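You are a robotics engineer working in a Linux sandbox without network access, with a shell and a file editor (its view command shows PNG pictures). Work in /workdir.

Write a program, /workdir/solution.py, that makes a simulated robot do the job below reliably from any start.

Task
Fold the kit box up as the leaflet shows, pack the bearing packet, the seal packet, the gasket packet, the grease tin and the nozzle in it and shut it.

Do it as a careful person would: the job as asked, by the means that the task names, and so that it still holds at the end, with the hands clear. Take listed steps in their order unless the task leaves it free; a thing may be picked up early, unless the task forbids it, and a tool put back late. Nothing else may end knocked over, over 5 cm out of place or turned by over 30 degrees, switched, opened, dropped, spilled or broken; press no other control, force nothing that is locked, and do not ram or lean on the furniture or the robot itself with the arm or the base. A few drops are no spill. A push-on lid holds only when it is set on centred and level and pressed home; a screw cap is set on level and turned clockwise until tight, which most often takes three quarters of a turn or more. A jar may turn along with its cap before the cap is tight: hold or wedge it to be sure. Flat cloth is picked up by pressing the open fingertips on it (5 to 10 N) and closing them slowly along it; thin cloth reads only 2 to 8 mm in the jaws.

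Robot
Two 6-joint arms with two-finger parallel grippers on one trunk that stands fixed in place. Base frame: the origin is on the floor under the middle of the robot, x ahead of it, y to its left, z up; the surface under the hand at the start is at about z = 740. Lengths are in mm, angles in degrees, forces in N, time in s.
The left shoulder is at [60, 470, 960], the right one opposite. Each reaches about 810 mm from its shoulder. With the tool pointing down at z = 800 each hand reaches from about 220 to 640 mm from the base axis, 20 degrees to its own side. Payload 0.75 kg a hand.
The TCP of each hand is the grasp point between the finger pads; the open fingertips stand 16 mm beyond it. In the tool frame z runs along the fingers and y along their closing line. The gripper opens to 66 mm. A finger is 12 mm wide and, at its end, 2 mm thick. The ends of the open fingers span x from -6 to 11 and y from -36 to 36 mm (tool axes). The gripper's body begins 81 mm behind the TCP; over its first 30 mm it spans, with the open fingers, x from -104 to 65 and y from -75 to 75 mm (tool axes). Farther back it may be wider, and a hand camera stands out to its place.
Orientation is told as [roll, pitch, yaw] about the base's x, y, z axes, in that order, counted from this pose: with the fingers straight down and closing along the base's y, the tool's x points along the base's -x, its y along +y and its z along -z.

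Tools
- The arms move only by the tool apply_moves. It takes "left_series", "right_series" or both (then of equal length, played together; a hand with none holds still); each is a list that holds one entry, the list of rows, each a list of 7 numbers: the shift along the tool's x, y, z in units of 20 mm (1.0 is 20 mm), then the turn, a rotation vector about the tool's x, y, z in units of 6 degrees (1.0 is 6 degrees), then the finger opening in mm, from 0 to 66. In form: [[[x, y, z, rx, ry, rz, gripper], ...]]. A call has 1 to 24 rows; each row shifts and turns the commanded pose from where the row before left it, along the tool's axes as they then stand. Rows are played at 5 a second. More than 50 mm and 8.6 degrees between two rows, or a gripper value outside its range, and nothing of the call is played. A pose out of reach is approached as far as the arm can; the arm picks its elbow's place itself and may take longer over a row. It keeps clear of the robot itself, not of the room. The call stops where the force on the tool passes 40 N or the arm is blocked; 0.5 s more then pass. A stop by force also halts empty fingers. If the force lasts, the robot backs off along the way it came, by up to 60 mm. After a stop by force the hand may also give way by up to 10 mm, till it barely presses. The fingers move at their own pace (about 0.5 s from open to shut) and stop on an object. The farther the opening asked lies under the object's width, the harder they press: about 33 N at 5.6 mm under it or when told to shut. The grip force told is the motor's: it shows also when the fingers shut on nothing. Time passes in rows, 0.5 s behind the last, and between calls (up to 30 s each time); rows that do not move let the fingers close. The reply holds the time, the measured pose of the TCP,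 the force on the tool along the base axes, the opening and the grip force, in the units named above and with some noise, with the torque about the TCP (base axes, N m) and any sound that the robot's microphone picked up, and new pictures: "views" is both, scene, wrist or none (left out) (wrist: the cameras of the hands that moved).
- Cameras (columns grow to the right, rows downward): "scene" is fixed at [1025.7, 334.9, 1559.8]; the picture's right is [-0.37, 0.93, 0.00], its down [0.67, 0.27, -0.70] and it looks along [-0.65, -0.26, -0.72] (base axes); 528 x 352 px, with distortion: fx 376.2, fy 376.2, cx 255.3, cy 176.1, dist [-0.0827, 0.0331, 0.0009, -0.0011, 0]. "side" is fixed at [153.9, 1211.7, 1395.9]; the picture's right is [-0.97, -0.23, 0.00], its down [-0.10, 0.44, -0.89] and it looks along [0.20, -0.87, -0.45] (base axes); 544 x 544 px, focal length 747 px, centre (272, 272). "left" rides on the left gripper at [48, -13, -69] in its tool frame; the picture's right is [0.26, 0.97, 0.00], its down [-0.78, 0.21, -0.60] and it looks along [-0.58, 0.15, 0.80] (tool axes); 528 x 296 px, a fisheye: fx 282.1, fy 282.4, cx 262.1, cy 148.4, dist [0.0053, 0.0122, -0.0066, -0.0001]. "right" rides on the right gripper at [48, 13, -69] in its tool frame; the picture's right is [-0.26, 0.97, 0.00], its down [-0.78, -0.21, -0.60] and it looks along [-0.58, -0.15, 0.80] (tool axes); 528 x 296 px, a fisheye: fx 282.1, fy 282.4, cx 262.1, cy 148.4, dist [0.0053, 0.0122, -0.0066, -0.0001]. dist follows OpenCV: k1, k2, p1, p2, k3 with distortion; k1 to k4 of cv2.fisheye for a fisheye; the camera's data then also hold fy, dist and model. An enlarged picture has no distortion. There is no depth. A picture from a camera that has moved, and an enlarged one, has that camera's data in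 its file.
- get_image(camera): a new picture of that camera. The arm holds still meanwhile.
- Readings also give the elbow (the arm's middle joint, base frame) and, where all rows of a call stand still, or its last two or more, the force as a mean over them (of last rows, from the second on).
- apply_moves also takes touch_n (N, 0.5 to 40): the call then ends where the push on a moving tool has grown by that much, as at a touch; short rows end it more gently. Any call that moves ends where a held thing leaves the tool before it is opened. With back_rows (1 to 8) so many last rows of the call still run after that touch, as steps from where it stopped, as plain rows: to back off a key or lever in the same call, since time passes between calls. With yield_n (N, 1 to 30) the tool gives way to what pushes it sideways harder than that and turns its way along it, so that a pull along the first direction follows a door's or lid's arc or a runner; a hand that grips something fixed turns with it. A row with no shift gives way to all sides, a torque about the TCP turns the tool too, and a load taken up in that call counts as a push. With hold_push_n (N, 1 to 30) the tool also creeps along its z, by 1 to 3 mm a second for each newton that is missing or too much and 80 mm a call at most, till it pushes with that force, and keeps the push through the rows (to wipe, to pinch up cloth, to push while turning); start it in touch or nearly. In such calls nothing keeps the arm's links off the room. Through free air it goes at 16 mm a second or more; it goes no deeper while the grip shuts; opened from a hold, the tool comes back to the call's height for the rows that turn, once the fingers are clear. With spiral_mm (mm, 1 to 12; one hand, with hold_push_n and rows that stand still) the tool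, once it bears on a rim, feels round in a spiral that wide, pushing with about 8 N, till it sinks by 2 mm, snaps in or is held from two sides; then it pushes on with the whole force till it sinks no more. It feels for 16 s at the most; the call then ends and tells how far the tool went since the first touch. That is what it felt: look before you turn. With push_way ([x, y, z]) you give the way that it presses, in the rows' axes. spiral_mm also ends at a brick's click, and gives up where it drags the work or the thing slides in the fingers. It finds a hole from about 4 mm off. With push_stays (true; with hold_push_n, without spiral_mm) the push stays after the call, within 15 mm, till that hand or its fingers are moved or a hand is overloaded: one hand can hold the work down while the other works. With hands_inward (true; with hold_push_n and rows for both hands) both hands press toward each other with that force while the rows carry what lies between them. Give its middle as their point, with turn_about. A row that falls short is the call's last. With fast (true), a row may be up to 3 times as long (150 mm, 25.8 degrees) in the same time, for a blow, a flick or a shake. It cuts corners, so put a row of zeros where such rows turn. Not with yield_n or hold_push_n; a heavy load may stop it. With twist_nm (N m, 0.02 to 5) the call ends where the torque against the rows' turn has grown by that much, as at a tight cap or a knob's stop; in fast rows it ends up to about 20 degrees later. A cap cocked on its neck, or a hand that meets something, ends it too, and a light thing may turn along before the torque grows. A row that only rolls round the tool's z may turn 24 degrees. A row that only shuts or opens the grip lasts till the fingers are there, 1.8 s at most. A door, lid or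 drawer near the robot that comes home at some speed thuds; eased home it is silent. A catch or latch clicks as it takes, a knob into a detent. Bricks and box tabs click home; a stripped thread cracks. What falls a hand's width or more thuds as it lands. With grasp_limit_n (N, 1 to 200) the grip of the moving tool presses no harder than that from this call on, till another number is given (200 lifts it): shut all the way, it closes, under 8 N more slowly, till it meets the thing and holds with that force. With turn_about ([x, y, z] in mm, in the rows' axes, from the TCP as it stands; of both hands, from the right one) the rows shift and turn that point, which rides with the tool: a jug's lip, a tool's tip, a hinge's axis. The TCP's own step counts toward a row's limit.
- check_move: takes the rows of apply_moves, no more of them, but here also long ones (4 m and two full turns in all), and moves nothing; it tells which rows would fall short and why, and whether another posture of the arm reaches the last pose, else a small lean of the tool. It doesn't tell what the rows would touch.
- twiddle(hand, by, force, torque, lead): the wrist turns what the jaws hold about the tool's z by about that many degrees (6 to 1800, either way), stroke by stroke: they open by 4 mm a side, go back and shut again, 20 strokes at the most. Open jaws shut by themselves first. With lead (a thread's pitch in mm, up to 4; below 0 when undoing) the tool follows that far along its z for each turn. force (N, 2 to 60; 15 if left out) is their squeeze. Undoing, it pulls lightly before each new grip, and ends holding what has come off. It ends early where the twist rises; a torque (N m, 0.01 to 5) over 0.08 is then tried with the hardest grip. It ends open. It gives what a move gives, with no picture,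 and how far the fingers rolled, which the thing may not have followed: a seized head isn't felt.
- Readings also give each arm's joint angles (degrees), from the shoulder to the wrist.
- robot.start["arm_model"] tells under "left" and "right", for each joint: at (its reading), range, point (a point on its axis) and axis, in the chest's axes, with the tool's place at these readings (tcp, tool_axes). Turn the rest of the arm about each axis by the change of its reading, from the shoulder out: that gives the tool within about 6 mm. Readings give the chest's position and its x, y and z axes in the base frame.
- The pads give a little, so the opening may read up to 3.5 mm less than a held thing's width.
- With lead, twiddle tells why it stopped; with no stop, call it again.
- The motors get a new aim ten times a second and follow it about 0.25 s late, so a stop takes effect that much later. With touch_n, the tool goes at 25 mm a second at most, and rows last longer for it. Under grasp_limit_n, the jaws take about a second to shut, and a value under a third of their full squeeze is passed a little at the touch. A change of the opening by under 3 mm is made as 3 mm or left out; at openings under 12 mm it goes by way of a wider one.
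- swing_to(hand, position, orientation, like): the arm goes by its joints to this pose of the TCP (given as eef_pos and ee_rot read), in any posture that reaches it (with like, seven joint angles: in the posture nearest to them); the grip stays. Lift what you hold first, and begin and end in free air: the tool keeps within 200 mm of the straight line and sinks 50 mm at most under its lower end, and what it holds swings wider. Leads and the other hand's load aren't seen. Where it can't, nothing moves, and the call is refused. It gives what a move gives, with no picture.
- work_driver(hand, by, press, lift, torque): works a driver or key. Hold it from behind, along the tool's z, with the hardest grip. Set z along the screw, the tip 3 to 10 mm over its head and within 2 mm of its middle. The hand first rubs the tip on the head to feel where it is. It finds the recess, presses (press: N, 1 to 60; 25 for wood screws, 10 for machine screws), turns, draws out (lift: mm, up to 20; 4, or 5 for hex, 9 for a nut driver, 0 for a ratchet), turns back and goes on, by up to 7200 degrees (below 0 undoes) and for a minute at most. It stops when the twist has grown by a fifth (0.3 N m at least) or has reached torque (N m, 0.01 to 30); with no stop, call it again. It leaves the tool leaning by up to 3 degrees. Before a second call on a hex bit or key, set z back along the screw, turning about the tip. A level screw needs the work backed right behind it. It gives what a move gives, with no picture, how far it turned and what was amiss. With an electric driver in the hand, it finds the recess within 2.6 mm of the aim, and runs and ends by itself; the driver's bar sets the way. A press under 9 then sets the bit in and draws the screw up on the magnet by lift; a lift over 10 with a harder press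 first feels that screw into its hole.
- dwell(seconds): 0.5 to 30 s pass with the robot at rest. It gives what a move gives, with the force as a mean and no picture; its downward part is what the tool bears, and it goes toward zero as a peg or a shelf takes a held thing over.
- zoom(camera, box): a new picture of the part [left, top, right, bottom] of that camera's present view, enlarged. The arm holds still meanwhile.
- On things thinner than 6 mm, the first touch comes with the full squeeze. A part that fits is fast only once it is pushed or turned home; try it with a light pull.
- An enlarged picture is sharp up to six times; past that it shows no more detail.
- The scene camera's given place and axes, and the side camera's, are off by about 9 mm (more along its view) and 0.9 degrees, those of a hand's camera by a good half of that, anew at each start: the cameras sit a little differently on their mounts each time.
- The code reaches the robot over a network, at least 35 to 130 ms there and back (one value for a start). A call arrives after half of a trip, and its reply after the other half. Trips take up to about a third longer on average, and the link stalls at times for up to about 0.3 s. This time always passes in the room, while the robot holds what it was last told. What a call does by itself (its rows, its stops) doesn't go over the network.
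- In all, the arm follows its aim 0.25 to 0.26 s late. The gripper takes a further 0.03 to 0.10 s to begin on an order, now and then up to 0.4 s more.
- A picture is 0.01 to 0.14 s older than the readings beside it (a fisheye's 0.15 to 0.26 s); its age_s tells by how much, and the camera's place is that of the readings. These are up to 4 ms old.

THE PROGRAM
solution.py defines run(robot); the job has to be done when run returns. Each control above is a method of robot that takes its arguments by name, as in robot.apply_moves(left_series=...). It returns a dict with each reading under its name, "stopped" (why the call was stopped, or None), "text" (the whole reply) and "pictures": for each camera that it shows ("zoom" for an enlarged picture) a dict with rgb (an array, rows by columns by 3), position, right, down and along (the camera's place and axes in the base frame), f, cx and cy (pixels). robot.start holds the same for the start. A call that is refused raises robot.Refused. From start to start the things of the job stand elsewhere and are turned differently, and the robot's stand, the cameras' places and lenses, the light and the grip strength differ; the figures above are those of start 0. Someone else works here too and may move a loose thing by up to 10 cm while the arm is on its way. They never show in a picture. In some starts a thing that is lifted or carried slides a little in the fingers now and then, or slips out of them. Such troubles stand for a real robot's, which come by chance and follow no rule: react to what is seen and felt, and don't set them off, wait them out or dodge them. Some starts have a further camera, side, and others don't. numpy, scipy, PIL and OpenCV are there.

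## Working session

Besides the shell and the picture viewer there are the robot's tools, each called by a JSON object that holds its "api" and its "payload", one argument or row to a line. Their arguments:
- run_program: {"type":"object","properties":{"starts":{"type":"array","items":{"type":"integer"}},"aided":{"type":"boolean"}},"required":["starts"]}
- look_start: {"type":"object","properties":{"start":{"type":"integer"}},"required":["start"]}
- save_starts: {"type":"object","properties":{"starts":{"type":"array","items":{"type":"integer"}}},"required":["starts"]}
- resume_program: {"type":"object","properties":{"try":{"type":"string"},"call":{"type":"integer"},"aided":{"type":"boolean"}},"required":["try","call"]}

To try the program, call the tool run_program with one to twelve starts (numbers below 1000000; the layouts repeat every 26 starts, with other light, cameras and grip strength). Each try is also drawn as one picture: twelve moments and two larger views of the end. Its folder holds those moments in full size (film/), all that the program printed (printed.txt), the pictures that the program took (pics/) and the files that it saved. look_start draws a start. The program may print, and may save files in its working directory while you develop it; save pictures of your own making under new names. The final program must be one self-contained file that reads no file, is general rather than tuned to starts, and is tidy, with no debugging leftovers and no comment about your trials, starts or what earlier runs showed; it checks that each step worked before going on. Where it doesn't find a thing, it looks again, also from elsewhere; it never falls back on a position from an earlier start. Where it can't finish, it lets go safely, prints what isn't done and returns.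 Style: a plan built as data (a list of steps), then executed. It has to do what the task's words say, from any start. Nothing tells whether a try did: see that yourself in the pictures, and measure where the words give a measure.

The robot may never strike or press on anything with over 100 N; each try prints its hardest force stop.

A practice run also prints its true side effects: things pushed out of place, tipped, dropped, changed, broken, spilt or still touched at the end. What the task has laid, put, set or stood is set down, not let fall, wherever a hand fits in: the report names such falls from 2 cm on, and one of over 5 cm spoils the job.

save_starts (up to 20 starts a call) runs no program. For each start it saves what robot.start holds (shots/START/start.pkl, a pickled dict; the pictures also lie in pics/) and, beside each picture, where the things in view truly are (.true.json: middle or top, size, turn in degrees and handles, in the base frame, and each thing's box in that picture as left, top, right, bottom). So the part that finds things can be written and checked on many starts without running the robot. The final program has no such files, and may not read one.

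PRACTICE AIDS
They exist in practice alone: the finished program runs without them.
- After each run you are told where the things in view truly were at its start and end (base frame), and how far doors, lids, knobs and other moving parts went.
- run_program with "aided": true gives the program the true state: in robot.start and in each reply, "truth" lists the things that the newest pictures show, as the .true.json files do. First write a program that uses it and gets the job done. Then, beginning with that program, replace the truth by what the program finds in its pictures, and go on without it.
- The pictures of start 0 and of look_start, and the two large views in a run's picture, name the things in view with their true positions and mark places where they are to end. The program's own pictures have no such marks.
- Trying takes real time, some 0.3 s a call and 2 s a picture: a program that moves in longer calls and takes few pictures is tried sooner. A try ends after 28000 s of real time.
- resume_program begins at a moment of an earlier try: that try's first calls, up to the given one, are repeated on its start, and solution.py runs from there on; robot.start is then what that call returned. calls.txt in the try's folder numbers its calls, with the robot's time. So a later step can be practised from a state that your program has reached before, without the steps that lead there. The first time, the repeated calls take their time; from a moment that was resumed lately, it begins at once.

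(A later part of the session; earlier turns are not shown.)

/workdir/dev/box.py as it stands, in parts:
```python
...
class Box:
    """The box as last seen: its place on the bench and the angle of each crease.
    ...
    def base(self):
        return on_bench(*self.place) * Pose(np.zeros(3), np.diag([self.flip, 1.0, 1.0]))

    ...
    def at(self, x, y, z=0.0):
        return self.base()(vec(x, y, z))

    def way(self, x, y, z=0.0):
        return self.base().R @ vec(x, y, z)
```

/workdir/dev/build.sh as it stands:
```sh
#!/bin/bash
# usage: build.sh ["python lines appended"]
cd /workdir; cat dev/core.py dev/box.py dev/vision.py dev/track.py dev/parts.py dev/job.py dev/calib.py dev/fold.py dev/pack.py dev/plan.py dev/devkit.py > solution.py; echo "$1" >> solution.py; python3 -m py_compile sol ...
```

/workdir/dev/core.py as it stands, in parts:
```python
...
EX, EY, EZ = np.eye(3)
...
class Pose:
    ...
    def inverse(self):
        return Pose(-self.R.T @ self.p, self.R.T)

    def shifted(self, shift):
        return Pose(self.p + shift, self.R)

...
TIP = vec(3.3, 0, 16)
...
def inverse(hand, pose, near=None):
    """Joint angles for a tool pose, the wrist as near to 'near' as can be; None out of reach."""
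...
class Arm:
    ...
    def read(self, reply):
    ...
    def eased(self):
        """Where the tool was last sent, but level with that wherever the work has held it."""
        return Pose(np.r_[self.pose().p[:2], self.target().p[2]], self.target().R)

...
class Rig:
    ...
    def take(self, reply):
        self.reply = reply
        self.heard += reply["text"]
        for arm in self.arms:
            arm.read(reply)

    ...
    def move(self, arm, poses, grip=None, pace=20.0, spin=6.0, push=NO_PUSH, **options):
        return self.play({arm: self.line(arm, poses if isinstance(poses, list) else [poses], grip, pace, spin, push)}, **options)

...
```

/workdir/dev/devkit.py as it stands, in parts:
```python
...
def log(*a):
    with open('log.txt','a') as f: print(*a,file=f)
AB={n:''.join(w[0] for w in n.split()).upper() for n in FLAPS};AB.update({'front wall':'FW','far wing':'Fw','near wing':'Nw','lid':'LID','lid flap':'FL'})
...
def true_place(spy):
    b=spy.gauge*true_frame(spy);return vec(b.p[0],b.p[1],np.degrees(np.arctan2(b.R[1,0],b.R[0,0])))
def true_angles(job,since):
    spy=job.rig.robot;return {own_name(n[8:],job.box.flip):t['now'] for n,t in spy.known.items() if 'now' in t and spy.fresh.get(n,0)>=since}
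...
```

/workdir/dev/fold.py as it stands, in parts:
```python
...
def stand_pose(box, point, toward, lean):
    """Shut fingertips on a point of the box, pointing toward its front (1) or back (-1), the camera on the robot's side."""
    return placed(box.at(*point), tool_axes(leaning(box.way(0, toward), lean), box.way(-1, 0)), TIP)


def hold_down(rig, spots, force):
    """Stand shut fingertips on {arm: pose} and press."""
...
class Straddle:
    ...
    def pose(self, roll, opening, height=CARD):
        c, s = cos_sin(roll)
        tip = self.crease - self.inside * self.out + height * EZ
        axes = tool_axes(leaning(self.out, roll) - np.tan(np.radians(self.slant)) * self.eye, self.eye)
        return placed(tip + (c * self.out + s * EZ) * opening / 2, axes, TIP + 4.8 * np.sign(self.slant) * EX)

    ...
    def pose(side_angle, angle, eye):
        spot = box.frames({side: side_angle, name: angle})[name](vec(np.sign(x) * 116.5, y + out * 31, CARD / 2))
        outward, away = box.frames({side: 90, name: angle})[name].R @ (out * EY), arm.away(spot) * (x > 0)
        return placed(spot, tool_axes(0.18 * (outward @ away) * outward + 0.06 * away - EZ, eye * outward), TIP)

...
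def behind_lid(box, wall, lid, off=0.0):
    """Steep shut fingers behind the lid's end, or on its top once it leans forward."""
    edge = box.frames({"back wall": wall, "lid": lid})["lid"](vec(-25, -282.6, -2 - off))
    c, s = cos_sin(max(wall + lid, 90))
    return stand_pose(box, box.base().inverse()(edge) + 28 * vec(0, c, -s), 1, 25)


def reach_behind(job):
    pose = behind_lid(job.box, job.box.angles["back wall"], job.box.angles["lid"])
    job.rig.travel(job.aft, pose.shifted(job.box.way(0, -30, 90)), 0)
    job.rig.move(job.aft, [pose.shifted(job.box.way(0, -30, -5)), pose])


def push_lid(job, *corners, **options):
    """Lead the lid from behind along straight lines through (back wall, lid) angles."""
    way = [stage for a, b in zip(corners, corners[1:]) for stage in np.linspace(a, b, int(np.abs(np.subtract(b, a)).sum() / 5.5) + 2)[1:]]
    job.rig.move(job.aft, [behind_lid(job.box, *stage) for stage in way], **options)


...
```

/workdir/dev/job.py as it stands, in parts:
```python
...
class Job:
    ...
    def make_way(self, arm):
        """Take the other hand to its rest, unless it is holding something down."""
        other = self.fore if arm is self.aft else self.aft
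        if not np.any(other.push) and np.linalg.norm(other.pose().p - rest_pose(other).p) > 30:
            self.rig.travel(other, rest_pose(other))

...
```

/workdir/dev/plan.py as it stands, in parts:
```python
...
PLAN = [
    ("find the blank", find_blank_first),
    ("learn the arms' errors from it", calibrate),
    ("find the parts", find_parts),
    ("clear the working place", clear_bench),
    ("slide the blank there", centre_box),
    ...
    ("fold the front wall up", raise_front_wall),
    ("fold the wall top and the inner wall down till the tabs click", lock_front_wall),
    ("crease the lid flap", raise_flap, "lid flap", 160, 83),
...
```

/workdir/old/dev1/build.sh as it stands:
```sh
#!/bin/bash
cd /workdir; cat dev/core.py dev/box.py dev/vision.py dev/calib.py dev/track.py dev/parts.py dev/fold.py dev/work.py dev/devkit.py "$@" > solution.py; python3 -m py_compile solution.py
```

View /workdir/runs/058_start1/film.png

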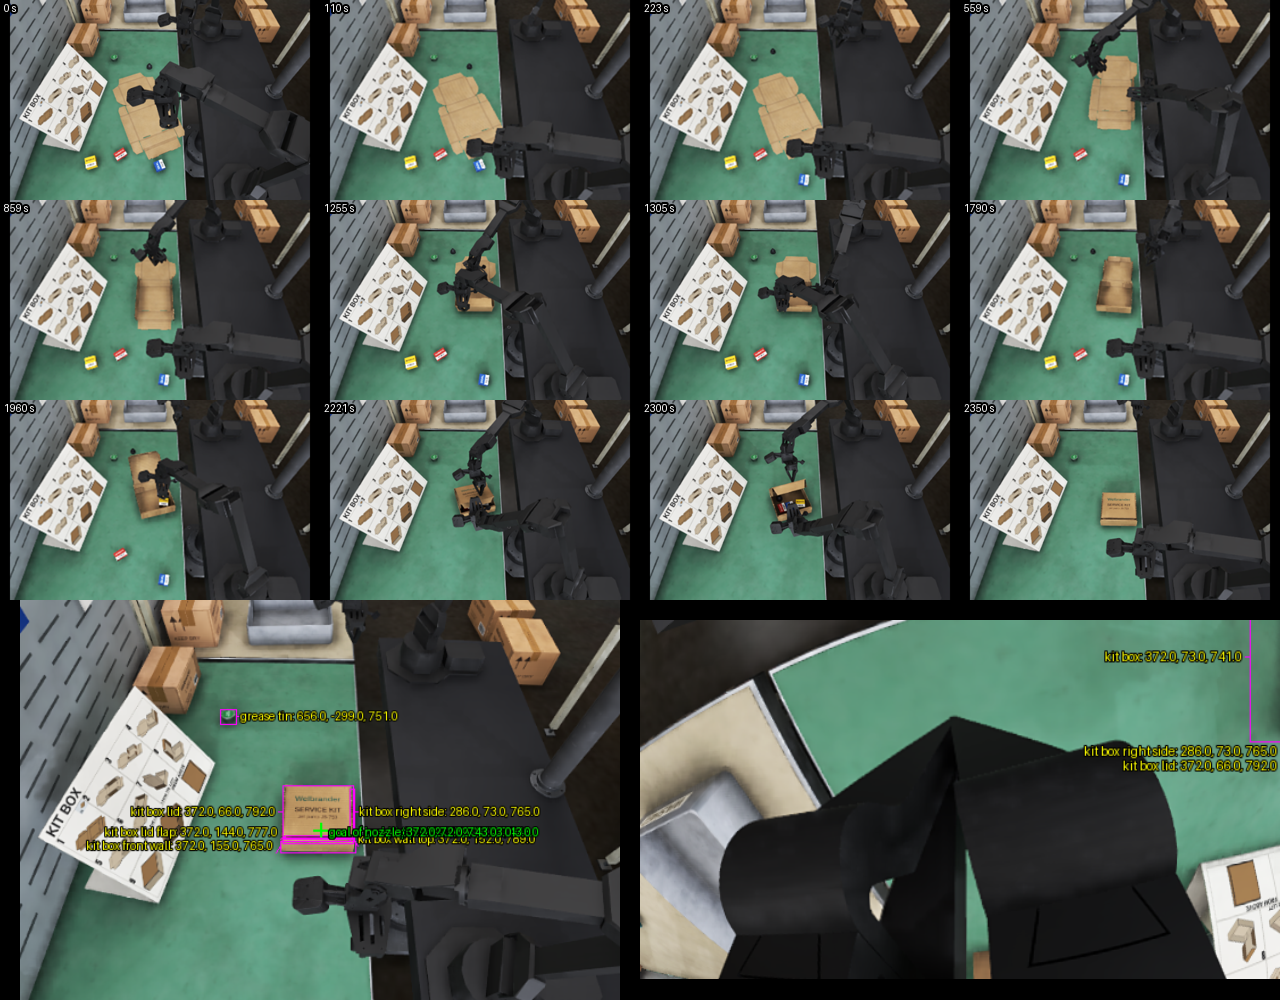

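```bash
cd /workdir
cat > tmp/x1.py <<'E'
RESUME=("058_start1",23);STOP_AT=24
def both(job,tag):
    spy=job.rig.robot;n=spy.n;spy.get_image(camera=job.aft.name);spy.get_image(camera='scene');ta=true_angles(job,n);inv=Box(true_place(spy)).base().inverse()
    log(spy.n,' ~',tag,true_place(spy).round().astype(int),*[f'{AB[k]}={v:.1f}' for k,v in sorted(ta.items()) if k in('lid','back wall','lid flap','near wing','far wing','near side','far side','near back ear','far back ear')],'|',inv(job.aft.pose()(TIP)).round())
def shut_lid(job):
    rig, box, fore, aft = job.rig, job.box, job.fore, job.aft
    guard, rest = stand_pose(box, (20, 77, 51), -1, 52), (box.angles["back wall"], box.angles["lid"])
    job.make_way(fore)
    hold_down(rig, {fore: guard}, 6)
    reach_behind(job)
    push_lid(job, rest, (88, max(rest[1], 10)), (88, 58), rest=1)
    rig.move(fore, [guard, guard.shifted(box.way(0, 22, 22))])
    push_lid(job, (88, 58), (88, 72.5), rest=1)
    rig.move(fore, guard.shifted(box.way(0, -13, 22)), pace=5, rest=1)
    push_lid(job, (88, 72.5), (88, 81), pace=8, rest=1)
    rig.move(fore, guard.shifted(box.way(0, 40, 40)))
    home=behind_lid(box, 90, 90, -2)
    def release(tag):
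        both(job,tag)
        rig.move(aft,[aft.eased(),aft.eased().shifted(22*EZ)],pace=3,rest=1);both(job,'  up')
        rig.take(rig.robot.dwell(seconds=10));both(job,'  10s')
    for press in (3, 12): rig.move(aft, home, pace=4, push=-press * EZ, rest=2)
    release('V1')
    rig.move(aft, home, pace=4, push=-12 * EZ, rest=2);rig.take(rig.robot.dwell(seconds=30));release('V2 long')
    rig.move(aft, home.shifted(-6*EZ), pace=4, push=-22 * EZ, rest=4);release('V3 hard')
    rig.move(aft, home, pace=4, push=-12 * EZ, rest=2);rig.move(aft, home, pace=4, push=box.way(0,5,-12), rest=4);release('V4 forward')
    rig.move(aft, home, pace=4, push=-12 * EZ, rest=2);rig.move(aft, home, pace=4, push=box.way(0,-5,-12), rest=4);release('V5 backward')
    log({k:v for k,v in rig.robot.known.items() if k in('kit box lid','kit box','kit box back wall','nozzle')})
PLAN[23]=("shut",shut_lid)
E
dev/build.sh "$(cat tmp/x1.py)"
```

```text
(no output)
```

{"api": "resume_program", "payload": {
  "try": "058_start1",
  "call": 1005,
  "aided": true
}}

```text
start 1: the program ran to its end; ended at 2347 s after 64 calls; force stops 1, the hardest at 45 N; side effects: nozzle was let fall 3 cm into its place; picture: runs/059_start1/film.png
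truly, at the start (base frame, mm): kit box middle [414.0, 128.0, 741.0], turned -156.0 degrees; bearing packet middle [665.0, 352.0, 754.0], turned -160.0 degrees; kit box inside top [414.0, 127.0, 743.0], turned -156.0 degrees; seal packet middle [365.0, 356.0, 753.0], turned -67.0 degrees; gasket packet middle [541.0, 308.0, 749.0], turned -144.0 degrees; grease tin middle [656.0, -299.0, 751.0], turned -83.0 degrees; nozzle middle [434.0, -235.0, 755.0], turned -120.0 degrees; kit box inner wall middle [348.0, 273.0, 741.0], turned to 0.0 degrees (shut 90.0, open 0.0); kit box wall top middle [359.0, 249.0, 741.0], turned to -0.0 degrees (shut 90.0, open 0.0); kit box right back ear middle [357.0, -12.0, 741.0], turned to 0.0 degrees (shut 90.0, open 0.0); kit box front wall middle [370.0, 224.0, 741.0], turned to -0.0 degrees (shut 90.0, open 0.0); kit box right lid wing middle [409.0, -103.0, 741.0], turned to 0.0 degrees (shut 90.0, open 0.0); kit box left front ear middle [470.0, 272.0, 741.0], turned to -0.0 degrees (shut 90.0, open 0.0); kit box right side middle [313.0, 83.0, 741.0], turned to 0.0 degrees (shut 90.0, open 0.0); kit box right front ear middle [269.0, 181.0, 741.0], turned to -0.0 degrees (shut 90.0, open 0.0); kit box back wall middle [457.0, 33.0, 741.0], turned to -0.0 degrees (shut 90.0, open 0.0)
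truly, at the end (base frame, mm): kit box middle [408.0, 12.0, 741.0], turned -165.0 degrees; bearing packet middle [356.0, 28.0, 757.0], turned 177.0 degrees; kit box inside top [409.0, 10.0, 743.0], turned -165.0 degrees; seal packet middle [411.0, 34.0, 756.0], turned -75.0 degrees; gasket packet middle [451.0, 41.0, 752.0], turned -74.0 degrees; grease tin middle [656.0, -299.0, 751.0], turned -83.0 degrees; nozzle middle [464.0, -23.0, 758.0], turned -46.0 degrees; kit box lid middle [410.0, 5.0, 790.0], turned to 91.7 degrees (shut 90.0, open 0.0); kit box wall top middle [388.0, 88.0, 789.0], turned to 89.1 degrees (shut 90.0, open 0.0); kit box lid flap middle [390.0, 80.0, 772.0], turned to 87.7 degrees (shut 90.0, open 0.0); kit box inner wall middle [389.0, 84.0, 765.0], turned to 90.0 degrees (shut 90.0, open 0.0); kit box right front ear middle [333.0, 73.0, 765.0], turned to 89.6 degrees (shut 90.0, open 0.0); kit box front wall middle [387.0, 91.0, 765.0], turned to 89.4 degrees (shut 90.0, open 0.0); kit box right lid wing middle [329.0, -13.0, 772.0], turned to 88.0 degrees (shut 90.0, open 0.0); kit box right side middle [324.0, -10.0, 765.0], turned to 89.7 degrees (shut 90.0, open 0.0); kit box left front ear middle [444.0, 102.0, 765.0], turned to 89.6 degrees (shut 90.0, open 0.0)
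truly, parts that move: kit box inner wall turns from 90 (shut) to 0 (open) degrees: 0 at the start, 0 to 124.5 on the way, 90 at the end; kit box wall top turns from 90 (shut) to 0 (open) degrees: -0 at the start, -0.3 to 90.2 on the way, 89.1 at the end; kit box right back ear turns from 90 (shut) to 0 (open) degrees: 0 at the start, -20 to 165.4 on the way, 86.5 at the end; kit box front wall turns from 90 (shut) to 0 (open) degrees: -0 at the start, -3.3 to 90.7 on the way, 89.4 at the end; kit box right lid wing turns from 90 (shut) to 0 (open) degrees: 0 at the start, -0.7 to 159.1 on the way, 88 at the end; kit box left front ear turns from 90 (shut) to 0 (open) degrees: -0 at the start, -7.4 to 148.9 on the way, 89.6 at the end; kit box right side turns from 90 (shut) to 0 (open) degrees: 0 at the start, 0 to 145.2 on the way, 89.7 at the end; kit box right front ear turns from 90 (shut) to 0 (open) degrees: -0 at the start, -19.6 to 149.8 on the way, 89.6 at the end
The box is folded, packed and shut.
```

```bash
cd /workdir; cut -c1-700 runs/059_start1/log.txt
```

```text
RESUMED 058_start1 23
1023  ~ V1 [401  20  17] LID=92.0 FL=88.4 NS=89.4 Nw=88.0 | [-29.  45.  46.]
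1026  ~   up [401  20  17] LID=84.1 FL=91.2 NS=89.4 Nw=88.0 | [-29.  44.  72.]
1029  ~   10s [401  20  17] LID=82.5 FL=91.3 NS=89.4 Nw=88.0 | [-26.  44.  76.]
1033  ~ V2 long [401  20  17] LID=92.0 FL=89.2 NS=89.6 Nw=88.0 | [-33.  43.  46.]
1036  ~   up [401  20  17] LID=84.1 FL=91.2 NS=89.6 Nw=88.0 | [-32.  42.  72.]
1039  ~   10s [401  20  17] LID=82.7 FL=91.3 NS=89.6 Nw=88.0 | [-31.  44.  76.]
1042  ~ V3 hard [401  20  17] LID=91.9 FL=91.6 NS=89.6 Nw=88.0 | [-36.  45.  45.]
1045  ~   up [401  20  17] LID=86.5 FL=90.6 NS=89.6 Nw=88.0 | [-36.  44.  66.]
1048  ~   10s [401  20  17] LID=85.3 FL=91.0 NS=89.6 Nw=88.0 | [-34.  46.  70.]
1052  ~ V4 forward [397  29  17] LID=92.0 FL=91.5 NS=89.6 Nw=88.0 | [-38.  45.  46.]
1055  ~   up [397  29  17] LID=84.4 FL=91.2 NS=89.6 Nw=88.0 | [-39.  46.  72.]
1058  ~   10s [397  29  17] LID=84.4 FL=91.2 NS=89.6 Nw=88.0 | [-37.  47.  76.]
1062  ~ V5 backward [409  18  16] LID=95.1 FL=87.8 NS=89.6 Nw=88.0 | [-34.  39.  46.]
1065  ~   up [410  16  16] LID=91.7 FL=87.7 NS=89.7 Nw=88.0 | [-33.  38.  71.]
1068  ~   10s [410  16  16] LID=91.7 FL=87.7 NS=89.7 Nw=88.0 | [-31.  39.  76.]
{'kit box': {'name': 'kit box', 'centre': [408.0, 12.0, 741.0], 'size': [173.0, 163.0, 3.0], 'yaw': -165.0, 'tilt': 0, 'foot_top_z': [740.0, 743.0]}, 'nozzle': {'name': 'nozzle', 'centre': [464.0, -23.0, 758.0], 'size': [34.0, 34.0, 30.0], 'yaw': -46.0, 'tilt': 0, 'foot_top_z': [743.0, 773.0]}, 'kit box back wall': {'name': 'kit box back wall', 'centre': [426.0, -81.0, 754.0], 'moves': 'turns', 'axis': [-0.96, -0.29, 0.0], 'pivot': [420.0, -62.0, 741.0], 'now': 32.2, 'shut_open': [90.0, 0.0]}, 'kit box lid': {'name': 'kit box lid', 'centre': [410.0, 5.0, 790.0], 'moves': 'turns', 'axis': [-0.97, -0.26, 0.0], 'pivot': [430.0, -69.0, 788.0], 'now': 91.7, 'shut_open':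 [90.0, 0.0]}}
STOP 24 call 1069
END @1069 1834s cpu 2
```

```bash
cd /workdir
python3 - <<'E'
s=open('tmp/x1.py').read()
a=s.index('def both');b=s.index('def shut_lid')
s=s[:a]+'''def both(job,tag):
    spy=job.rig.robot;n=spy.n;p=spy.get_image(camera='scene')['pictures']['scene']
    for pt in ((86,-40,25),(40,-84,25),(-70,-80,25)):
        d=job.box.at(*pt)-np.array(p['position']);z=d@p['along'];u=p['cx']+p['f']*(d@p['right'])/z;v=p['cy']+p['f']*(d@p['down'])/z
        spy.zoom(camera='scene',box=[int(u-9),int(v-7),int(u+9),int(v+7)])
    ta=true_angles(job,n);inv=Box(true_place(spy)).base().inverse()
    log(spy.n,' ~',tag,true_place(spy).round().astype(int),*[f'{AB[k]}={v:.1f}' for k,v in sorted(ta.items()) if k in('lid','back wall','lid flap','near wing','far wing','near side','far side','near back ear','far back ear')],'|',inv(job.aft.pose()(TIP)).round())
'''+s[b:]
a=s.index("    release('V1')");b=s.index("PLAN[23]")
s=s[:a]+'''    release('V1')
    rig.move(aft, home, pace=4, push=-4 * EZ, rest=2);rig.move(aft, home, pace=4, push=box.way(0,-2,-4), rest=4);release('V2 back 2')
    rig.move(aft, home, pace=4, push=-12 * EZ, rest=2);rig.move(aft, home, pace=4, push=box.way(0,-5,-12), rest=4);release('V3 back 5')
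    rig.move(aft, home, pace=4, push=-12 * EZ, rest=2);release('V4 plain')
    rig.move(aft, home, pace=4, push=-12 * EZ, rest=2);rig.move(aft, home, pace=4, push=box.way(0,5,-12), rest=4);release('V5 forward')
'''+s[b:]
open('tmp/x1.py','w').write(s)
E
dev/build.sh "$(cat tmp/x1.py)"
```

```text
(no output)
```

{"api": "resume_program", "payload": {
  "try": "058_start1",
  "call": 1005,
  "aided": true
}}

```text
start 1: the program ran to its end; ended at 2319 s after 94 calls; force stops 0; side effects: nozzle was let fall 3 cm into its place; picture: runs/060_start1/film.png
truly, at the start (base frame, mm): kit box middle [414.0, 128.0, 741.0], turned -156.0 degrees; bearing packet middle [665.0, 352.0, 754.0], turned -160.0 degrees; kit box inside top [414.0, 127.0, 743.0], turned -156.0 degrees; seal packet middle [365.0, 356.0, 753.0], turned -67.0 degrees; gasket packet middle [541.0, 308.0, 749.0], turned -144.0 degrees; grease tin middle [656.0, -299.0, 751.0], turned -83.0 degrees; nozzle middle [434.0, -235.0, 755.0], turned -120.0 degrees; kit box inner wall middle [348.0, 273.0, 741.0], turned to 0.0 degrees (shut 90.0, open 0.0); kit box wall top middle [359.0, 249.0, 741.0], turned to -0.0 degrees (shut 90.0, open 0.0); kit box right back ear middle [357.0, -12.0, 741.0], turned to 0.0 degrees (shut 90.0, open 0.0); kit box front wall middle [370.0, 224.0, 741.0], turned to -0.0 degrees (shut 90.0, open 0.0); kit box right lid wing middle [409.0, -103.0, 741.0], turned to 0.0 degrees (shut 90.0, open 0.0); kit box left front ear middle [470.0, 272.0, 741.0], turned to -0.0 degrees (shut 90.0, open 0.0); kit box right side middle [313.0, 83.0, 741.0], turned to 0.0 degrees (shut 90.0, open 0.0); kit box right front ear middle [269.0, 181.0, 741.0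], turned to -0.0 degrees (shut 90.0, open 0.0); kit box back wall middle [457.0, 33.0, 741.0], turned to -0.0 degrees (shut 90.0, open 0.0)
truly, at the end (base frame, mm): kit box middle [389.0, 25.0, 741.0], turned -163.0 degrees; bearing packet middle [337.0, 38.0, 757.0], turned 179.0 degrees; kit box inside top [390.0, 23.0, 743.0], turned -163.0 degrees; seal packet middle [391.0, 46.0, 756.0], turned -73.0 degrees; gasket packet middle [431.0, 55.0, 752.0], turned -72.0 degrees; grease tin middle [656.0, -299.0, 751.0], turned -83.0 degrees; nozzle middle [447.0, -8.0, 758.0], turned -43.0 degrees; kit box lid flap middle [369.0, 91.0, 783.0], turned to 90.0 degrees (shut 90.0, open 0.0); kit box wall top middle [366.0, 100.0, 789.0], turned to 89.1 degrees (shut 90.0, open 0.0); kit box lid middle [391.0, 17.0, 795.0], turned to 88.0 degrees (shut 90.0, open 0.0); kit box inner wall middle [367.0, 96.0, 765.0], turned to 90.0 degrees (shut 90.0, open 0.0); kit box right front ear middle [311.0, 83.0, 765.0], turned to 89.6 degrees (shut 90.0, open 0.0); kit box front wall middle [365.0, 103.0, 765.0], turned to 89.4 degrees (shut 90.0, open 0.0); kit box right lid wing middle [311.0, -3.0, 778.0], turned to 88.0 degrees (shut 90.0, open 0.0); kit box right side middle [306.0, -1.0, 765.0], turned to 89.6 degrees (shut 90.0, open 0.0); kit box left lid wing middle [469.0, 46.0, 778.0], turned to 88.1 degrees (shut 90.0, open 0.0)
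truly, parts that move: kit box inner wall turns from 90 (shut) to 0 (open) degrees: 0 at the start, 0 to 90 on the way, 90 at the end; kit box wall top turns from 90 (shut) to 0 (open) degrees: -0 at the start, -0 to 89.2 on the way, 89.1 at the end; kit box right back ear turns from 90 (shut) to 0 (open) degrees: 0 at the start, 0 to 90.1 on the way, 89.4 at the end; kit box front wall turns from 90 (shut) to 0 (open) degrees: -0 at the start, -0 to 90.5 on the way, 89.4 at the end; kit box right lid wing turns from 90 (shut) to 0 (open) degrees: 0 at the start, 0 to 88 on the way, 88 at the end; kit box left front ear turns from 90 (shut) to 0 (open) degrees: -0 at the start, -0 to -0 on the way, -0 at the end; kit box right side turns from 90 (shut) to 0 (open) degrees: 0 at the start, 0 to 89.6 on the way, 89.6 at the end; kit box right front ear turns from 90 (shut) to 0 (open) degrees: -0 at the start, -0 to 89.6 on the way, 89.6 at the end
The box is folded, packed and shut.
```

```bash
cd /workdir; cut -c1-300 runs/060_start1/log.txt
```

```text
RESUMED 058_start1 23
1025  ~ V1 [400  20  17] FS=89.4 Fw=88.4 LID=92.0 FL=88.3 NS=89.4 Nw=88.0 | [-28.  44.  46.]
1030  ~   up [400  20  17] FS=89.4 Fw=88.4 LID=84.3 FL=91.2 NS=89.4 Nw=88.0 | [-27.  43.  71.]
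1035  ~   10s [400  20  17] FS=89.4 Fw=88.4 LID=82.7 FL=91.3 NS=89.4 Nw=88.0 | [-25.  44.  76.]
1041  ~ V2 back 2 [400  20  17] FS=89.6 Fw=88.2 LID=95.0 FL=86.5 NS=89.6 Nw=88.0 | [-30.  42.  46.]
1046  ~   up [400  20  17] FS=89.6 Fw=88.2 LID=83.9 FL=91.2 NS=89.6 Nw=88.0 | [-28.  41.  72.]
1051  ~   10s [400  20  17] FS=89.6 Fw=88.2 LID=83.9 FL=91.2 NS=89.6 Nw=88.0 | [-26.  43.  77.]
1057  ~ V3 back 5 [400  20  17] FS=89.6 Fw=88.1 LID=95.0 FL=87.9 NS=89.6 Nw=88.0 | [-30.  41.  45.]
1062  ~   up [403  14  17] FS=89.6 Fw=88.1 LID=83.5 FL=91.3 NS=89.6 Nw=88.0 | [-27.  43.  73.]
1067  ~   10s [403  14  17] FS=89.6 Fw=88.1 LID=83.5 FL=91.3 NS=89.6 Nw=88.0 | [-26.  45.  77.]
1072  ~ V4 plain [403  15  17] FS=89.6 Fw=88.1 LID=92.0 FL=91.7 NS=89.6 Nw=88.0 | [-33.  48.  46.]
1077  ~   up [403  15  17] FS=89.6 Fw=88.1 LID=91.2 FL=88.1 NS=89.6 Nw=88.0 | [-32.  47.  73.]
1082  ~   10s [403  15  17] FS=89.6 Fw=88.1 LID=91.2 FL=88.1 NS=89.6 Nw=88.0 | [-31.  48.  77.]
1088  ~ V5 forward [391  29  18] Fw=88.1 LID=92.0 FL=91.5 NBE=90.1 NS=89.6 Nw=88.0 | [-35.  48.  46.]
1093  ~   up [391  29  18] Fw=88.1 LID=88.0 FL=90.0 NBE=89.4 NS=89.6 Nw=88.0 | [-35.  49.  73.]
1098  ~   10s [391  29  18] FS=89.6 Fw=88.1 LID=88.0 FL=90.0 NBE=89.4 NS=89.6 Nw=88.0 | [-34.  50.  77.]
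STOP 24 call 1099
END @1099 148s cpu 1
```

```bash
cd /workdir
for s in 0 5 10 15; do echo "#### $s"; sed -n '/== 7 /,/== 8 /p' runs/058_start$s/log.txt | grep -v "==" | cut -c1-110 | sed -E 's/look . \[[^]]*\] e \[[^]]*\] [0-9.]+//' | tr '\n' ' ' | tr -s ' '; echo; sed -n '/== 12 /,$p' runs/058_start$s/log.txt | grep -E "~|TROUBLE|look" | head -11 | sed -E 's/ (FBE|NBE)=[0-9]+//g; s/ r \[.*//; s/fold the wall top and the inner wall down till the tabs click//' | cut -c1-150; done
```

```text
#### 0
 lift 16 12 26 caught 62.7 end 46.7 8.0 !! 270 stopped in row 6 (left hand): the held thing left the tool; the commanded pose is now the measured o 278 FS=33/32 fold 24 134 end 13.4 0.0 295 FS=59/61 308 fold 40 160 end 14.4 6.1 323 FS=72/73 fold 48 160 end 17.6 6.3 338 FS=78/79 356 fold 48 160 end 18.2 7.5 373 FS=81/82 
553 look l [389   0   2] e [0.4 0.3 0.4] 0.94  FW=39/40 IW=57/55
565  ~ (84, 6, 72, 66) [389   0   1] FFE=84 FS=77 FW=71 IW=86 WT=7 | l [45 90 67] e[0 0 0] w65.9 g0.0
567  ~ (86, 12, 100, 66) [389   0   1] FFE=94 FS=82 FW=79 IW=98 WT=8 | l [46 80 53] e[ 1 -6  6] w65.9 g0.6
569  ~ (88, 25, 105, 36) [389   0   1] FFE=89 FS=86 FW=83 IW=112 WT=10 | l [45 70 39] e[ 0 -3  3] w36.5 g0.1
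571  ~ (90, 55, 100, 24) [389   0   1] FFE=90 FS=88 FW=90 IW=132 WT=16 | l [44 71 26] e[-1 -3  2] w24.3 g1.5
576  ~ squeezed [389  -1   1] FFE=90 FS=89 FW=91 IW=121 WT=58 | l [45 78 20] e[ 0 -2  2] w8.0 g22.9
582 look
592  ~ pressed [390   5   0] FFE=90 FS=88 FW=90 IW=116 NFE=90 NS=88 WT=63 | l [44 77 21] e[2 2 3] w8.3 g17.9
594  ~ grip 0 [390   4   0] FFE=90 FS=88 FW=90 IW=116 NFE=90 NS=88 WT=63 | l [44 78 21] e[2 2 3] w8.3 g18.3
596  ~ grip 14 [391   6   1] FFE=90 FS=88 FW=90 IW=115 NFE=90 NS=88 WT=54 | l [44 76 21] e[2 2 3] w14.7 g0.8
599  ~ pressed [391   6   1] FFE=90 FS=88 FW=90 IW=116 NFE=90 NS=88 WT=53 | l [44 76 22] e[2 2 4] w14.4 g1.3
#### 5
 lift 18 12 26 caught 59.4 end 42.8 10.3 297 FS=23/23 lift 16 12 26 caught 60.1 end 37.4 9.3 314 FS=41/40 fold 28 147 end 14.4 5.4 331 FS=68/69 fold 47 160 end 17.3 4.0 348 FS=79/75 366 WIDE fold 48 160 end 18.7 6.0 383 FS=85/82 
600 look l [394  -4   1] e [ 0.6 -0.4  0. ] 0.79  FW=41/43 IW=49/46 NFE=71/77
611  ~ (84, 6, 72, 66) [393  -4   1] FFE=93 FS=77 FW=91 IW=65 WT=6 | l [43 88 67] e[-2 -1  0] w65.5 g0.0
613  ~ (86, 12, 100, 66) [393  -4   1] FFE=92 FS=79 FW=91 IW=88 WT=9 | l [44 83 53] e[-1 -2  7] w65.5 g0.0
615  ~ (88, 25, 105, 36) [393  -4   1] FFE=92 FS=81 FW=91 IW=98 WT=13 | l [44 69 45] e[-1 -3  9] w34.6 g0.1
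617  ~ (90, 55, 100, 24) [393  -4   1] FFE=91 FS=83 FW=91 IW=111 WT=13 | l [45 69 39] e[-1 -4 15] w29.2 g10.5
622  ~ squeezed [393  -4   1] FFE=90 FS=86 FW=90 IW=126 WT=16 | l [45 74 36] e[-1 -4 18] w18.4 g16.3
TROUBLE 622  - the inner wall hasn't come down over the ears []
633 look l [396  -3   1] e [ 2.4  0.7 -0.5] 0.78  FW=49/52 WT=25/4! IW=54/72! FS=86/82 FFE=107/81! NS=82/85 NFE=84/83
644  ~ (84, 6, 72, 66) [393  -4   1] FFE=86 FS=80 FW=76 IW=85 WT=5 | l [44 88 67] e[-4 -2  0] w65.9 g0.2
646  ~ (86, 12, 100, 66) [393  -4   1] FFE=88 FS=85 FW=77 IW=108 WT=7 | l [44 84 47] e[-4 -2  1] w65.9 g0.2
648  ~ (88, 25, 105, 36) [393  -4   1] FFE=89 FS=89 FW=83 IW=119 WT=9 | l [43 72 36] e[-5  0  0] w36.0 g0.1
#### 10
 lift 18 12 26 caught 60.3 end 43.0 7.3 267 FS=26/24 NBE=-1/-5 lift 18 12 26 caught 60.6 end 36.8 6.7 282 FS=40/41 NBE=-1/-5 fold 28 146 end 14.6 4.9 299 FS=67/69 fold 46 160 end 18.2 6.0 315 FS=78/79 fold 48 160 end 19.2 6.4 330 FS=82/83 
528 look l [391 -11   1] e [ 0.2 -0.5  0. ] 0.94  FW=42/43 IW=51/47
540  ~ (84, 6, 72, 66) [391 -10   1] FFE=85 FS=77 FW=75 IW=79 WT=8 | l [44 86 70] e[-1 -3  4] w65.8 g0.1
542  ~ (86, 12, 100, 66) [391 -10   1] FFE=94 FS=81 FW=80 IW=94 WT=9 | l [44 79 54] e[-1 -7  7] w66.0 g0.1
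544  ~ (88, 25, 105, 36) [391 -10   1] FFE=89 FS=85 FW=84 IW=109 WT=11 | l [44 69 41] e[-1 -3  5] w36.8 g0.5
546  ~ (90, 55, 100, 24) [391 -10   1] FFE=90 FS=86 FW=90 IW=127 WT=16 | l [44 70 29] e[-1 -2  5] w25.4 g4.9
551  ~ squeezed [391 -11   1] FFE=90 FS=87 FW=90 IW=125 WT=39 | l [44 76 28] e[-1 -3 10] w13.9 g19.8
TROUBLE 551  - the inner wall hasn't come down over the ears []
562 look l [392 -10   1] e [ 1.   1.6 -0.1] 0.88  FW=52/51 WT=25/17! IW=67/74! FS=84/83 FFE=114/82! NS=84/87 NFE=90/85
577 look l [395   1   0] e [0.4 1.1 0.3] 0.91  WT=24/17! IW=66/74! FFE=101/82! NFE=90/85
587  ~ (84, 6, 72, 66) [395   0   0] FFE=81 FS=82 FW=51 IW=74 WT=17 | l [42 86 68] e[-3 -5  2] w66.0 g0.0
589  ~ (86, 12, 100, 66) [395   0   0] FFE=81 FS=82 FW=51 IW=74 WT=17 | l [41 88 43] e[-4  1 -3] w66.0 g0.1
#### 15
 lift 16 12 26 caught 59.7 end 43.6 8.5 453 FS=25/23 lift 12 12 26 caught 58.8 end 36.9 7.9 469 FS=42/41 fold 29 149 end 13.3 5.2 484 FS=65/66 501 fold 45 160 end 17.2 6.5 516 FS=77/78 fold 48 160 end 18.3 6.9 532 FS=82/81 
749 look
761  ~ (84, 6, 72, 66) [390   4 179] FFE=86 FS=76 FW=76 IW=84 WT=6 |
763  ~ (86, 12, 100, 66) [390   4 179] FFE=99 FS=80 FW=86 IW=93 WT=6 |
765  ~ (88, 25, 105, 36) [390   4 179] FFE=89 FS=85 FW=89 IW=119 WT=10 |
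767  ~ (90, 55, 100, 24) [390   4 179] FFE=90 FS=86 FW=90 IW=126 WT=23 |
772  ~ squeezed [390   4 179] FFE=90 FS=88 FW=91 IW=121 WT=59 |
778 look l [391   4 179] e [0.9 1.2 0.2] 0.94 
788  ~ pressed [390  -2 179] FFE=90 FS=88 FW=90 IW=121 NFE=90 NS=88 WT=54 |
790  ~ grip 0 [390  -1 179] FFE=90 FS=88 FW=91 IW=121 NFE=90 NS=88 WT=58 |
792  ~ grip 14 [390  -2 179] FFE=90 FS=88 FW=90 IW=119 NFE=90 NS=88 WT=53 |
795  ~ pressed [391  -2 179] FFE=90 FS=88 FW=90 IW=120 NFE=90 NS=88 WT=53 |
```

```bash
cd /workdir; grep -h "TROUBLE.*left the" runs/058*/log.txt | head -2 | cut -c1-220; for s in 0 5 10; do sed -n '/== 11 /,/== 13 /p' runs/058_start$s/log.txt | sed -E 's/look . \[[^]]*\] e \[[^]]*\] [0-9.]+//' | grep -v == | tr '\n' ' '| tr -s ' '; echo; done; echo; sed -n '/== 4 /,/== 6 /p' runs/058_start15/log.txt | cut -c1-150; cat tmp/dry.py; cat dev/calib.py
```

```text
TROUBLE 667 fold the wall top and the inner wall down till the tabs click - stopped in row 9 (left hand): the held thing left the tool; the commanded pose is now the measured one ['roll_wall_over:1473', 'move:331']
TROUBLE 590 fold the wall top and the inner wall down till the tabs click - stopped in row 9 (left hand): the held thing left the tool; the commanded pose is now the measured one ['roll_wall_over:1473', 'move:331']
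 lift 0 11 17 caught 60.2 end 53.1 7.7 !! 474 stopped in row 3 (left hand): the held thing left the tool; the commanded pose is now the measured one 482 IW=20/19 495 lift 0 12 17 caught 59.5 end 39.0 0.0 510 IW=45/42 fold 32 115 end 24.0 0.5 528 IW=67/63 553 FW=39/40 IW=57/55 
 lift 0 11 17 caught 60.5 end 54.4 10.2 503 IW=21/20 lift 4 12 17 caught 60.1 end 47.5 0.1 521 IW=22/21 lift 6 12 17 caught 59.8 end 46.4 0.0 539 IW=24/21 552 lift 4 12 17 caught 59.0 end 41.4 8.8 570 IW=48/46 600 FW=41/43 IW=49/46 NFE=71/77 
 lift 0 11 17 caught 64.2 end 56.9 9.6 460 WT=-0/4 IW=22/18 lift 4 12 17 caught 56.4 end 42.5 8.1 479 WT=-0/6 IW=42/37 fold 30 115 end 22.5 0.0 497 WT=-0/6! IW=71/65! 528 FW=42/43 IW=51/47 

== 4 @197 245s slide the blank there
213 look r [398   1 164] e [-0.2 -1.4  0.2] 0.93 
227 look r [400   0 170] e [ 0.1 -1.3 -0.1] 0.92 
243 look r [402  -1 174] e [ 0.7 -1.1  0.6] 0.9 
256 look r [393   2 177] e [ 1.  -1.   0.1] 0.92 
TROUBLE 256 slide the blank there - the box doesn't slide to its working place []
263 look r [393   3 177] e [ 0.7 -0.5  0.1] 0.91 
278 look r [393   1 178] e [ 0.4 -1.5  0.4] 0.92 
== 5 @279 391s fold the near side up
   lift 0 11 20 caught 48.1 end 34.5 0.0
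296 look r [394  -2 178] e [ 0.5 -1.4  0.5] 0.91  NS=0/0
   !! 303 stopped in row 6 (right hand): the force on the tool passed its limit at 40 N (the readings are from after the stop); th
312 look r [394  -3 178] e [ 0.6 -0.9  0.5] 0.92  NS=1/0
   lift 0 30 20 caught 47.2 end 33.7 0.1
329 look r [397  -6 179] e [ 0.2 -1.4 -0.1] 0.92  NS=0/-0
   !! 339 stopped in row 16 (right hand): the held thing left the tool; the commanded pose is now the measured one
   lift 0 24 20 caught 60.6 end 36.5 0.0
348 look r [401 -12 178] e [ 0.5 -1.8  0.2] 0.89  NS=18/19
   lift 0 12 20 caught 56.8 end 43.7 7.9
364 look r [406 -10 178] e [ 0.4 -1.3  0.6] 0.84  NS=38/41
   fold 27 143 end 14.3 6.4
378 look r [407 -10 177] e [ 0.4 -1.1  0.2] 0.93  NS=72/74
   fold 48 160 end 18.6 7.1
395 look r [412  -9 177] e [-0.  -0.5  0.4] 0.95  NS=80/82
== 6 @396 588s crease the far side
# kinematic dry run: python3 tmp/dry.py layout...
import sys,os,pickle,importlib.util,numpy as np,glob,json,traceback,time
os.makedirs('/tmp/dry',exist_ok=True);os.chdir('/tmp/dry')
sp=importlib.util.spec_from_file_location('S','/workdir/solution.py');S=importlib.util.module_from_spec(sp);sp.loader.exec_module(S)
class Mock:
    class Refused(Exception): pass
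    def __init__(s):
        s.cmd={h:S.Pose([330,300*k,980],S.DOWN) for h,k in(('left',1),('right',-1))};s.w={h:66 for h in s.cmd};s.q={};s.floor=0;s.rows=0;s.start=s.reply()
    def reply(s):
        r=dict(text='',stopped=None,pictures={k:{} for k in('scene','left','right','zoom')})
        for h,c in s.cmd.items():
            q=S.inverse(h,c,s.q.get(h))
            if q is None: S.log('MOCK: command out of reach',h,c.p.round());q=s.q[h]
            else: q=q+S.sag(q)
            s.q[h]=q;P=S.forward(h,q)
            r.update({h+'_joint angles':np.insert(q,2,0),h+'_eef_pos':P.p,h+'_ee_rot':S.Rotation.from_matrix(P.R@S.DOWN).as_euler('xyz',degrees=True),h+'_width':max(s.w[h],7),h+'_gripper_force':9,h+'_wrist_force':[0,0,0]})
        return r
    def apply_moves(s,**k):
        for h in s.cmd:
            for row in k.get(h+'_series',[[]])[0]:
                c=s.cmd[h];s.cmd[h]=S.Pose(c.p+c.R@np.array(row[:3])*20,c.R@S.turn_by(np.array(row[3:6])*6));s.w[h]=row[6];assert 0<=row[6]<=66;s.rows+=1
        return s.reply()
    def swing_to(s,hand,position,orientation,like): s.cmd[hand]=S.Pose(position,S.Rotation.from_euler('xyz',orientation,degrees=True).as_matrix()@S.DOWN);return s.reply()
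    def __getattr__(s,n): return lambda **k:s.reply()
S.print=lambda *a,**k:print(*a,**k) if k else 0;S.JOINT_FRICTION*=0;S.keep_shot=lambda *a:0;S.checkpoint=lambda *a:0;S.holds=lambda *a:True;S.Sight=lambda *a:0;S.log_look=lambda *a:0
def track(box,sights,worked,reach,swing):
    for (n,*_) in worked:
        if n.endswith(('side','wing','flap')) and box.angles[n]>=65 and box.angles[n]<80: box.angles[n]=83 if 'side' in n else 88
        if n=='inner wall' and box.angles[n]>=65: box.angles[n]=59
    box.place=box.place+RNG.normal(size=3)*(5,5,.7)
    return box,1.0
S.track_box=track
class Sv:
    def __init__(s,*a): pass
    def find_part(s,part,m,reach,floor=0): return .9,(TR[part.name] if part.place is None else part.place).copy()
    def from_above(s,*a): return [np.ones(3)]
S.Survey=Sv;ph=S.press_tabs_home
def pth(job): ph(job);job.rig.heard='click'
S.press_tabs_home=pth
rt=S.Arm.rows_to;warn=[0]
def rows_to(s,q,*a):
    P=S.forward(s.name,q)
    if q[4]<6 or np.abs(q-s.goal).max()>25 or (P.p[0]<235 and P.p[2]<840 and abs(P.p[1])<330):
        warn[0]+=1
        if warn[0]%10==1: S.log('MOCK: wrist/platform',s.name,q.round(),P.p.round())
    return rt(s,q,*a)
S.Arm.rows_to=rows_to
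def first(job):
    for a in job.rig.arms: job.rig.swing(a,S.rest_pose(a))
    job.adopt(S.Box(TR['kit box']));job.calibrated=True
S.PLAN[0]=('a',first);S.PLAN[1]=('b',lambda job:0);S.TRIES=1
for L in sys.argv[1:]:
    RNG=np.random.default_rng(int(L));TR={}
    for f in glob.glob(f'/workdir/shots/{L}/pics/*.true.json'):
        for t in json.load(open(f))['things']:
            if 'centre' in t: TR[t['name']]=np.r_[t['centre'][:2],S.wrap(t.get('yaw',0)+(180 if t['name']=='kit box' else 90 if 'gasket' in t['name'] else 0))]
    for n in S.kit(): TR.setdefault(n,S.vec(480,400 if 'pack' in n else -420,0))
    if os.path.exists('log.txt'): os.remove('log.txt')
    m=Mock();t0=time.time();S.run(m);t=open('log.txt').read();i=t.find('Traceback');os.replace('log.txt',f'log{L}.txt')
    step='';out=[]
    for l in t.split('\n'):
        if l.startswith('=='): step=l.split()[1]
        if any(k in l for k in('MOCK','TROUBLE','tight')) and sum(o.startswith(step+':') for o in out)<2: out.append(step+':'+l.strip()[:230])
    print(L,t.split('\n')[-2],'rows',m.rows,'tops',[l.split()[3]+'/'+l.split()[5] for l in t.split('\n') if l.startswith('   carry')],*['\n   '+o for o in out])
    if i>=0: print('\n'.join(l[:150] for l in t[i:].split('\n') if not l.strip().startswith(('~','^')))[-700:])


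def rest_pose(arm):
    return Pose([290, 400 * arm.sign, 960], DOWN)


def look_pose(arm, point, distance, heading, slant, roll=0.0):
    """A tool pose whose camera sees 'point' above the fingertips from 'distance' away, tipped outward as far as the reach asks."""
    R, mount = turn(EZ, heading * arm.sign) @ turn(EY, slant) @ turn(EX, roll * arm.sign) @ DOWN, arm.mount()
    upright = Pose(point - R @ (mount.p + distance * mount.R @ unit(vec(0, -0.1, 1))), R)
    poses = [upright.about(point, np.cross(arm.away(point), EZ), tilt) for tilt in (0, 5, -5, 10, -10, 15, -15, 20, 25, 30, 35, 40)]
    return min(poses, key=lambda pose: max(arm.strain([pose]), 0.85) + (pose.p[0] < 215 and pose.p[2] < 905 and abs(pose.p[1]) < 330))


CALIBRATION_LOOKS = [(0, 0, 300, 0), (-55, -10, 260, 12), (-110, -5, 240, -10), (-150, -25, 230, 15), (-60, -25, 215, -20),
                     (20, -15, 230, 10)]


def find_blank_first(job):
    """Look for the flat blank with the fixed cameras, and with the hands' too if those don't show it well."""
    rig = job.rig
    for arm in rig.arms:
        rig.swing(arm, rest_pose(arm))
    views = [View(rig.robot.get_image(camera=name)["pictures"][name]) for name in ("scene", "side") if name in rig.robot.start["pictures"]]
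    place, score = find_blank(views)
    if score < 0.45:
        for arm in rig.arms:
            rig.travel(arm, look_pose(arm, vec(420, 40 * arm.sign, BENCH_Z), 420, -60, -5), 66, rest=1)
            views.append(View(*rig.picture(arm)))
            rig.travel(arm, rest_pose(arm))
        place, score = find_blank(views)
    log("blank", place, score)  # dev
    if score < 0.15:
        raise Failed("the blank isn't to be seen")
    job.adopt(Box(place))


def calibrate(job):
    """Look at the flat blank from all sides with both hands, which tells the arms' errors and the blank's place."""
    rig, place, looks, fingers = job.rig, job.box.place, [], []
    for arm in rig.arms:
        pictures = []
        for k, (heading, slant, distance, roll) in enumerate(CALIBRATION_LOOKS):
            blank = on_bench(*place)
            point = max((blank(vec(x, y, 0)) for x in (-1, 1) for y in (20, -130)), key=lambda p: p[1] * arm.sign)
            rig.travel(arm, look_pose(arm, np.maximum(point, (340, -999, 0)), distance, heading, slant, roll), 66, rest=1)
            view = View(rig.picture(arm)[0])
            pictures.append(view.rgb)
            if k == 0:
                offset, information, share = fit_fingers(view, arm.mount(np.zeros(18)), arm.width)
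                log("fingers", offset, share)  # dev
                if share > 0.6:
                    fingers.append((arm, offset, whitener(information, vec(0.3, 0.3, 0.3, 0.1, 0.1, 0.1))))
                    arm.errors[6:12] = offset
            doubt = vec(15, 15, 15, 4, 4, 4) / (1 + k)**0.5
            camera, information, count, share = fit_blank(view, blank.inverse() * arm.pose() * arm.mount(), doubt)
            if count > 60 and share > 0.5:
                looks.append((arm, arm.reading, arm.side, camera, whitener(information, LOOK_SLOP)))
                place, misses = solve_errors(rig.arms, place, looks, fingers)
            else: log("look lost", k, count, share)  # dev
        arm.fingers = finger_mask(pictures)
        rig.travel(arm, rest_pose(arm))
        if sum(look[0] is arm for look in looks) < 3:
            raise Failed(f"the {arm.name} camera doesn't make out the blank")
        log(arm.name, place, arm.errors[:12].round(1).tolist(), misses.std().round(2))  # dev
    job.adopt(Box(place))
    job.calibrated = True
```

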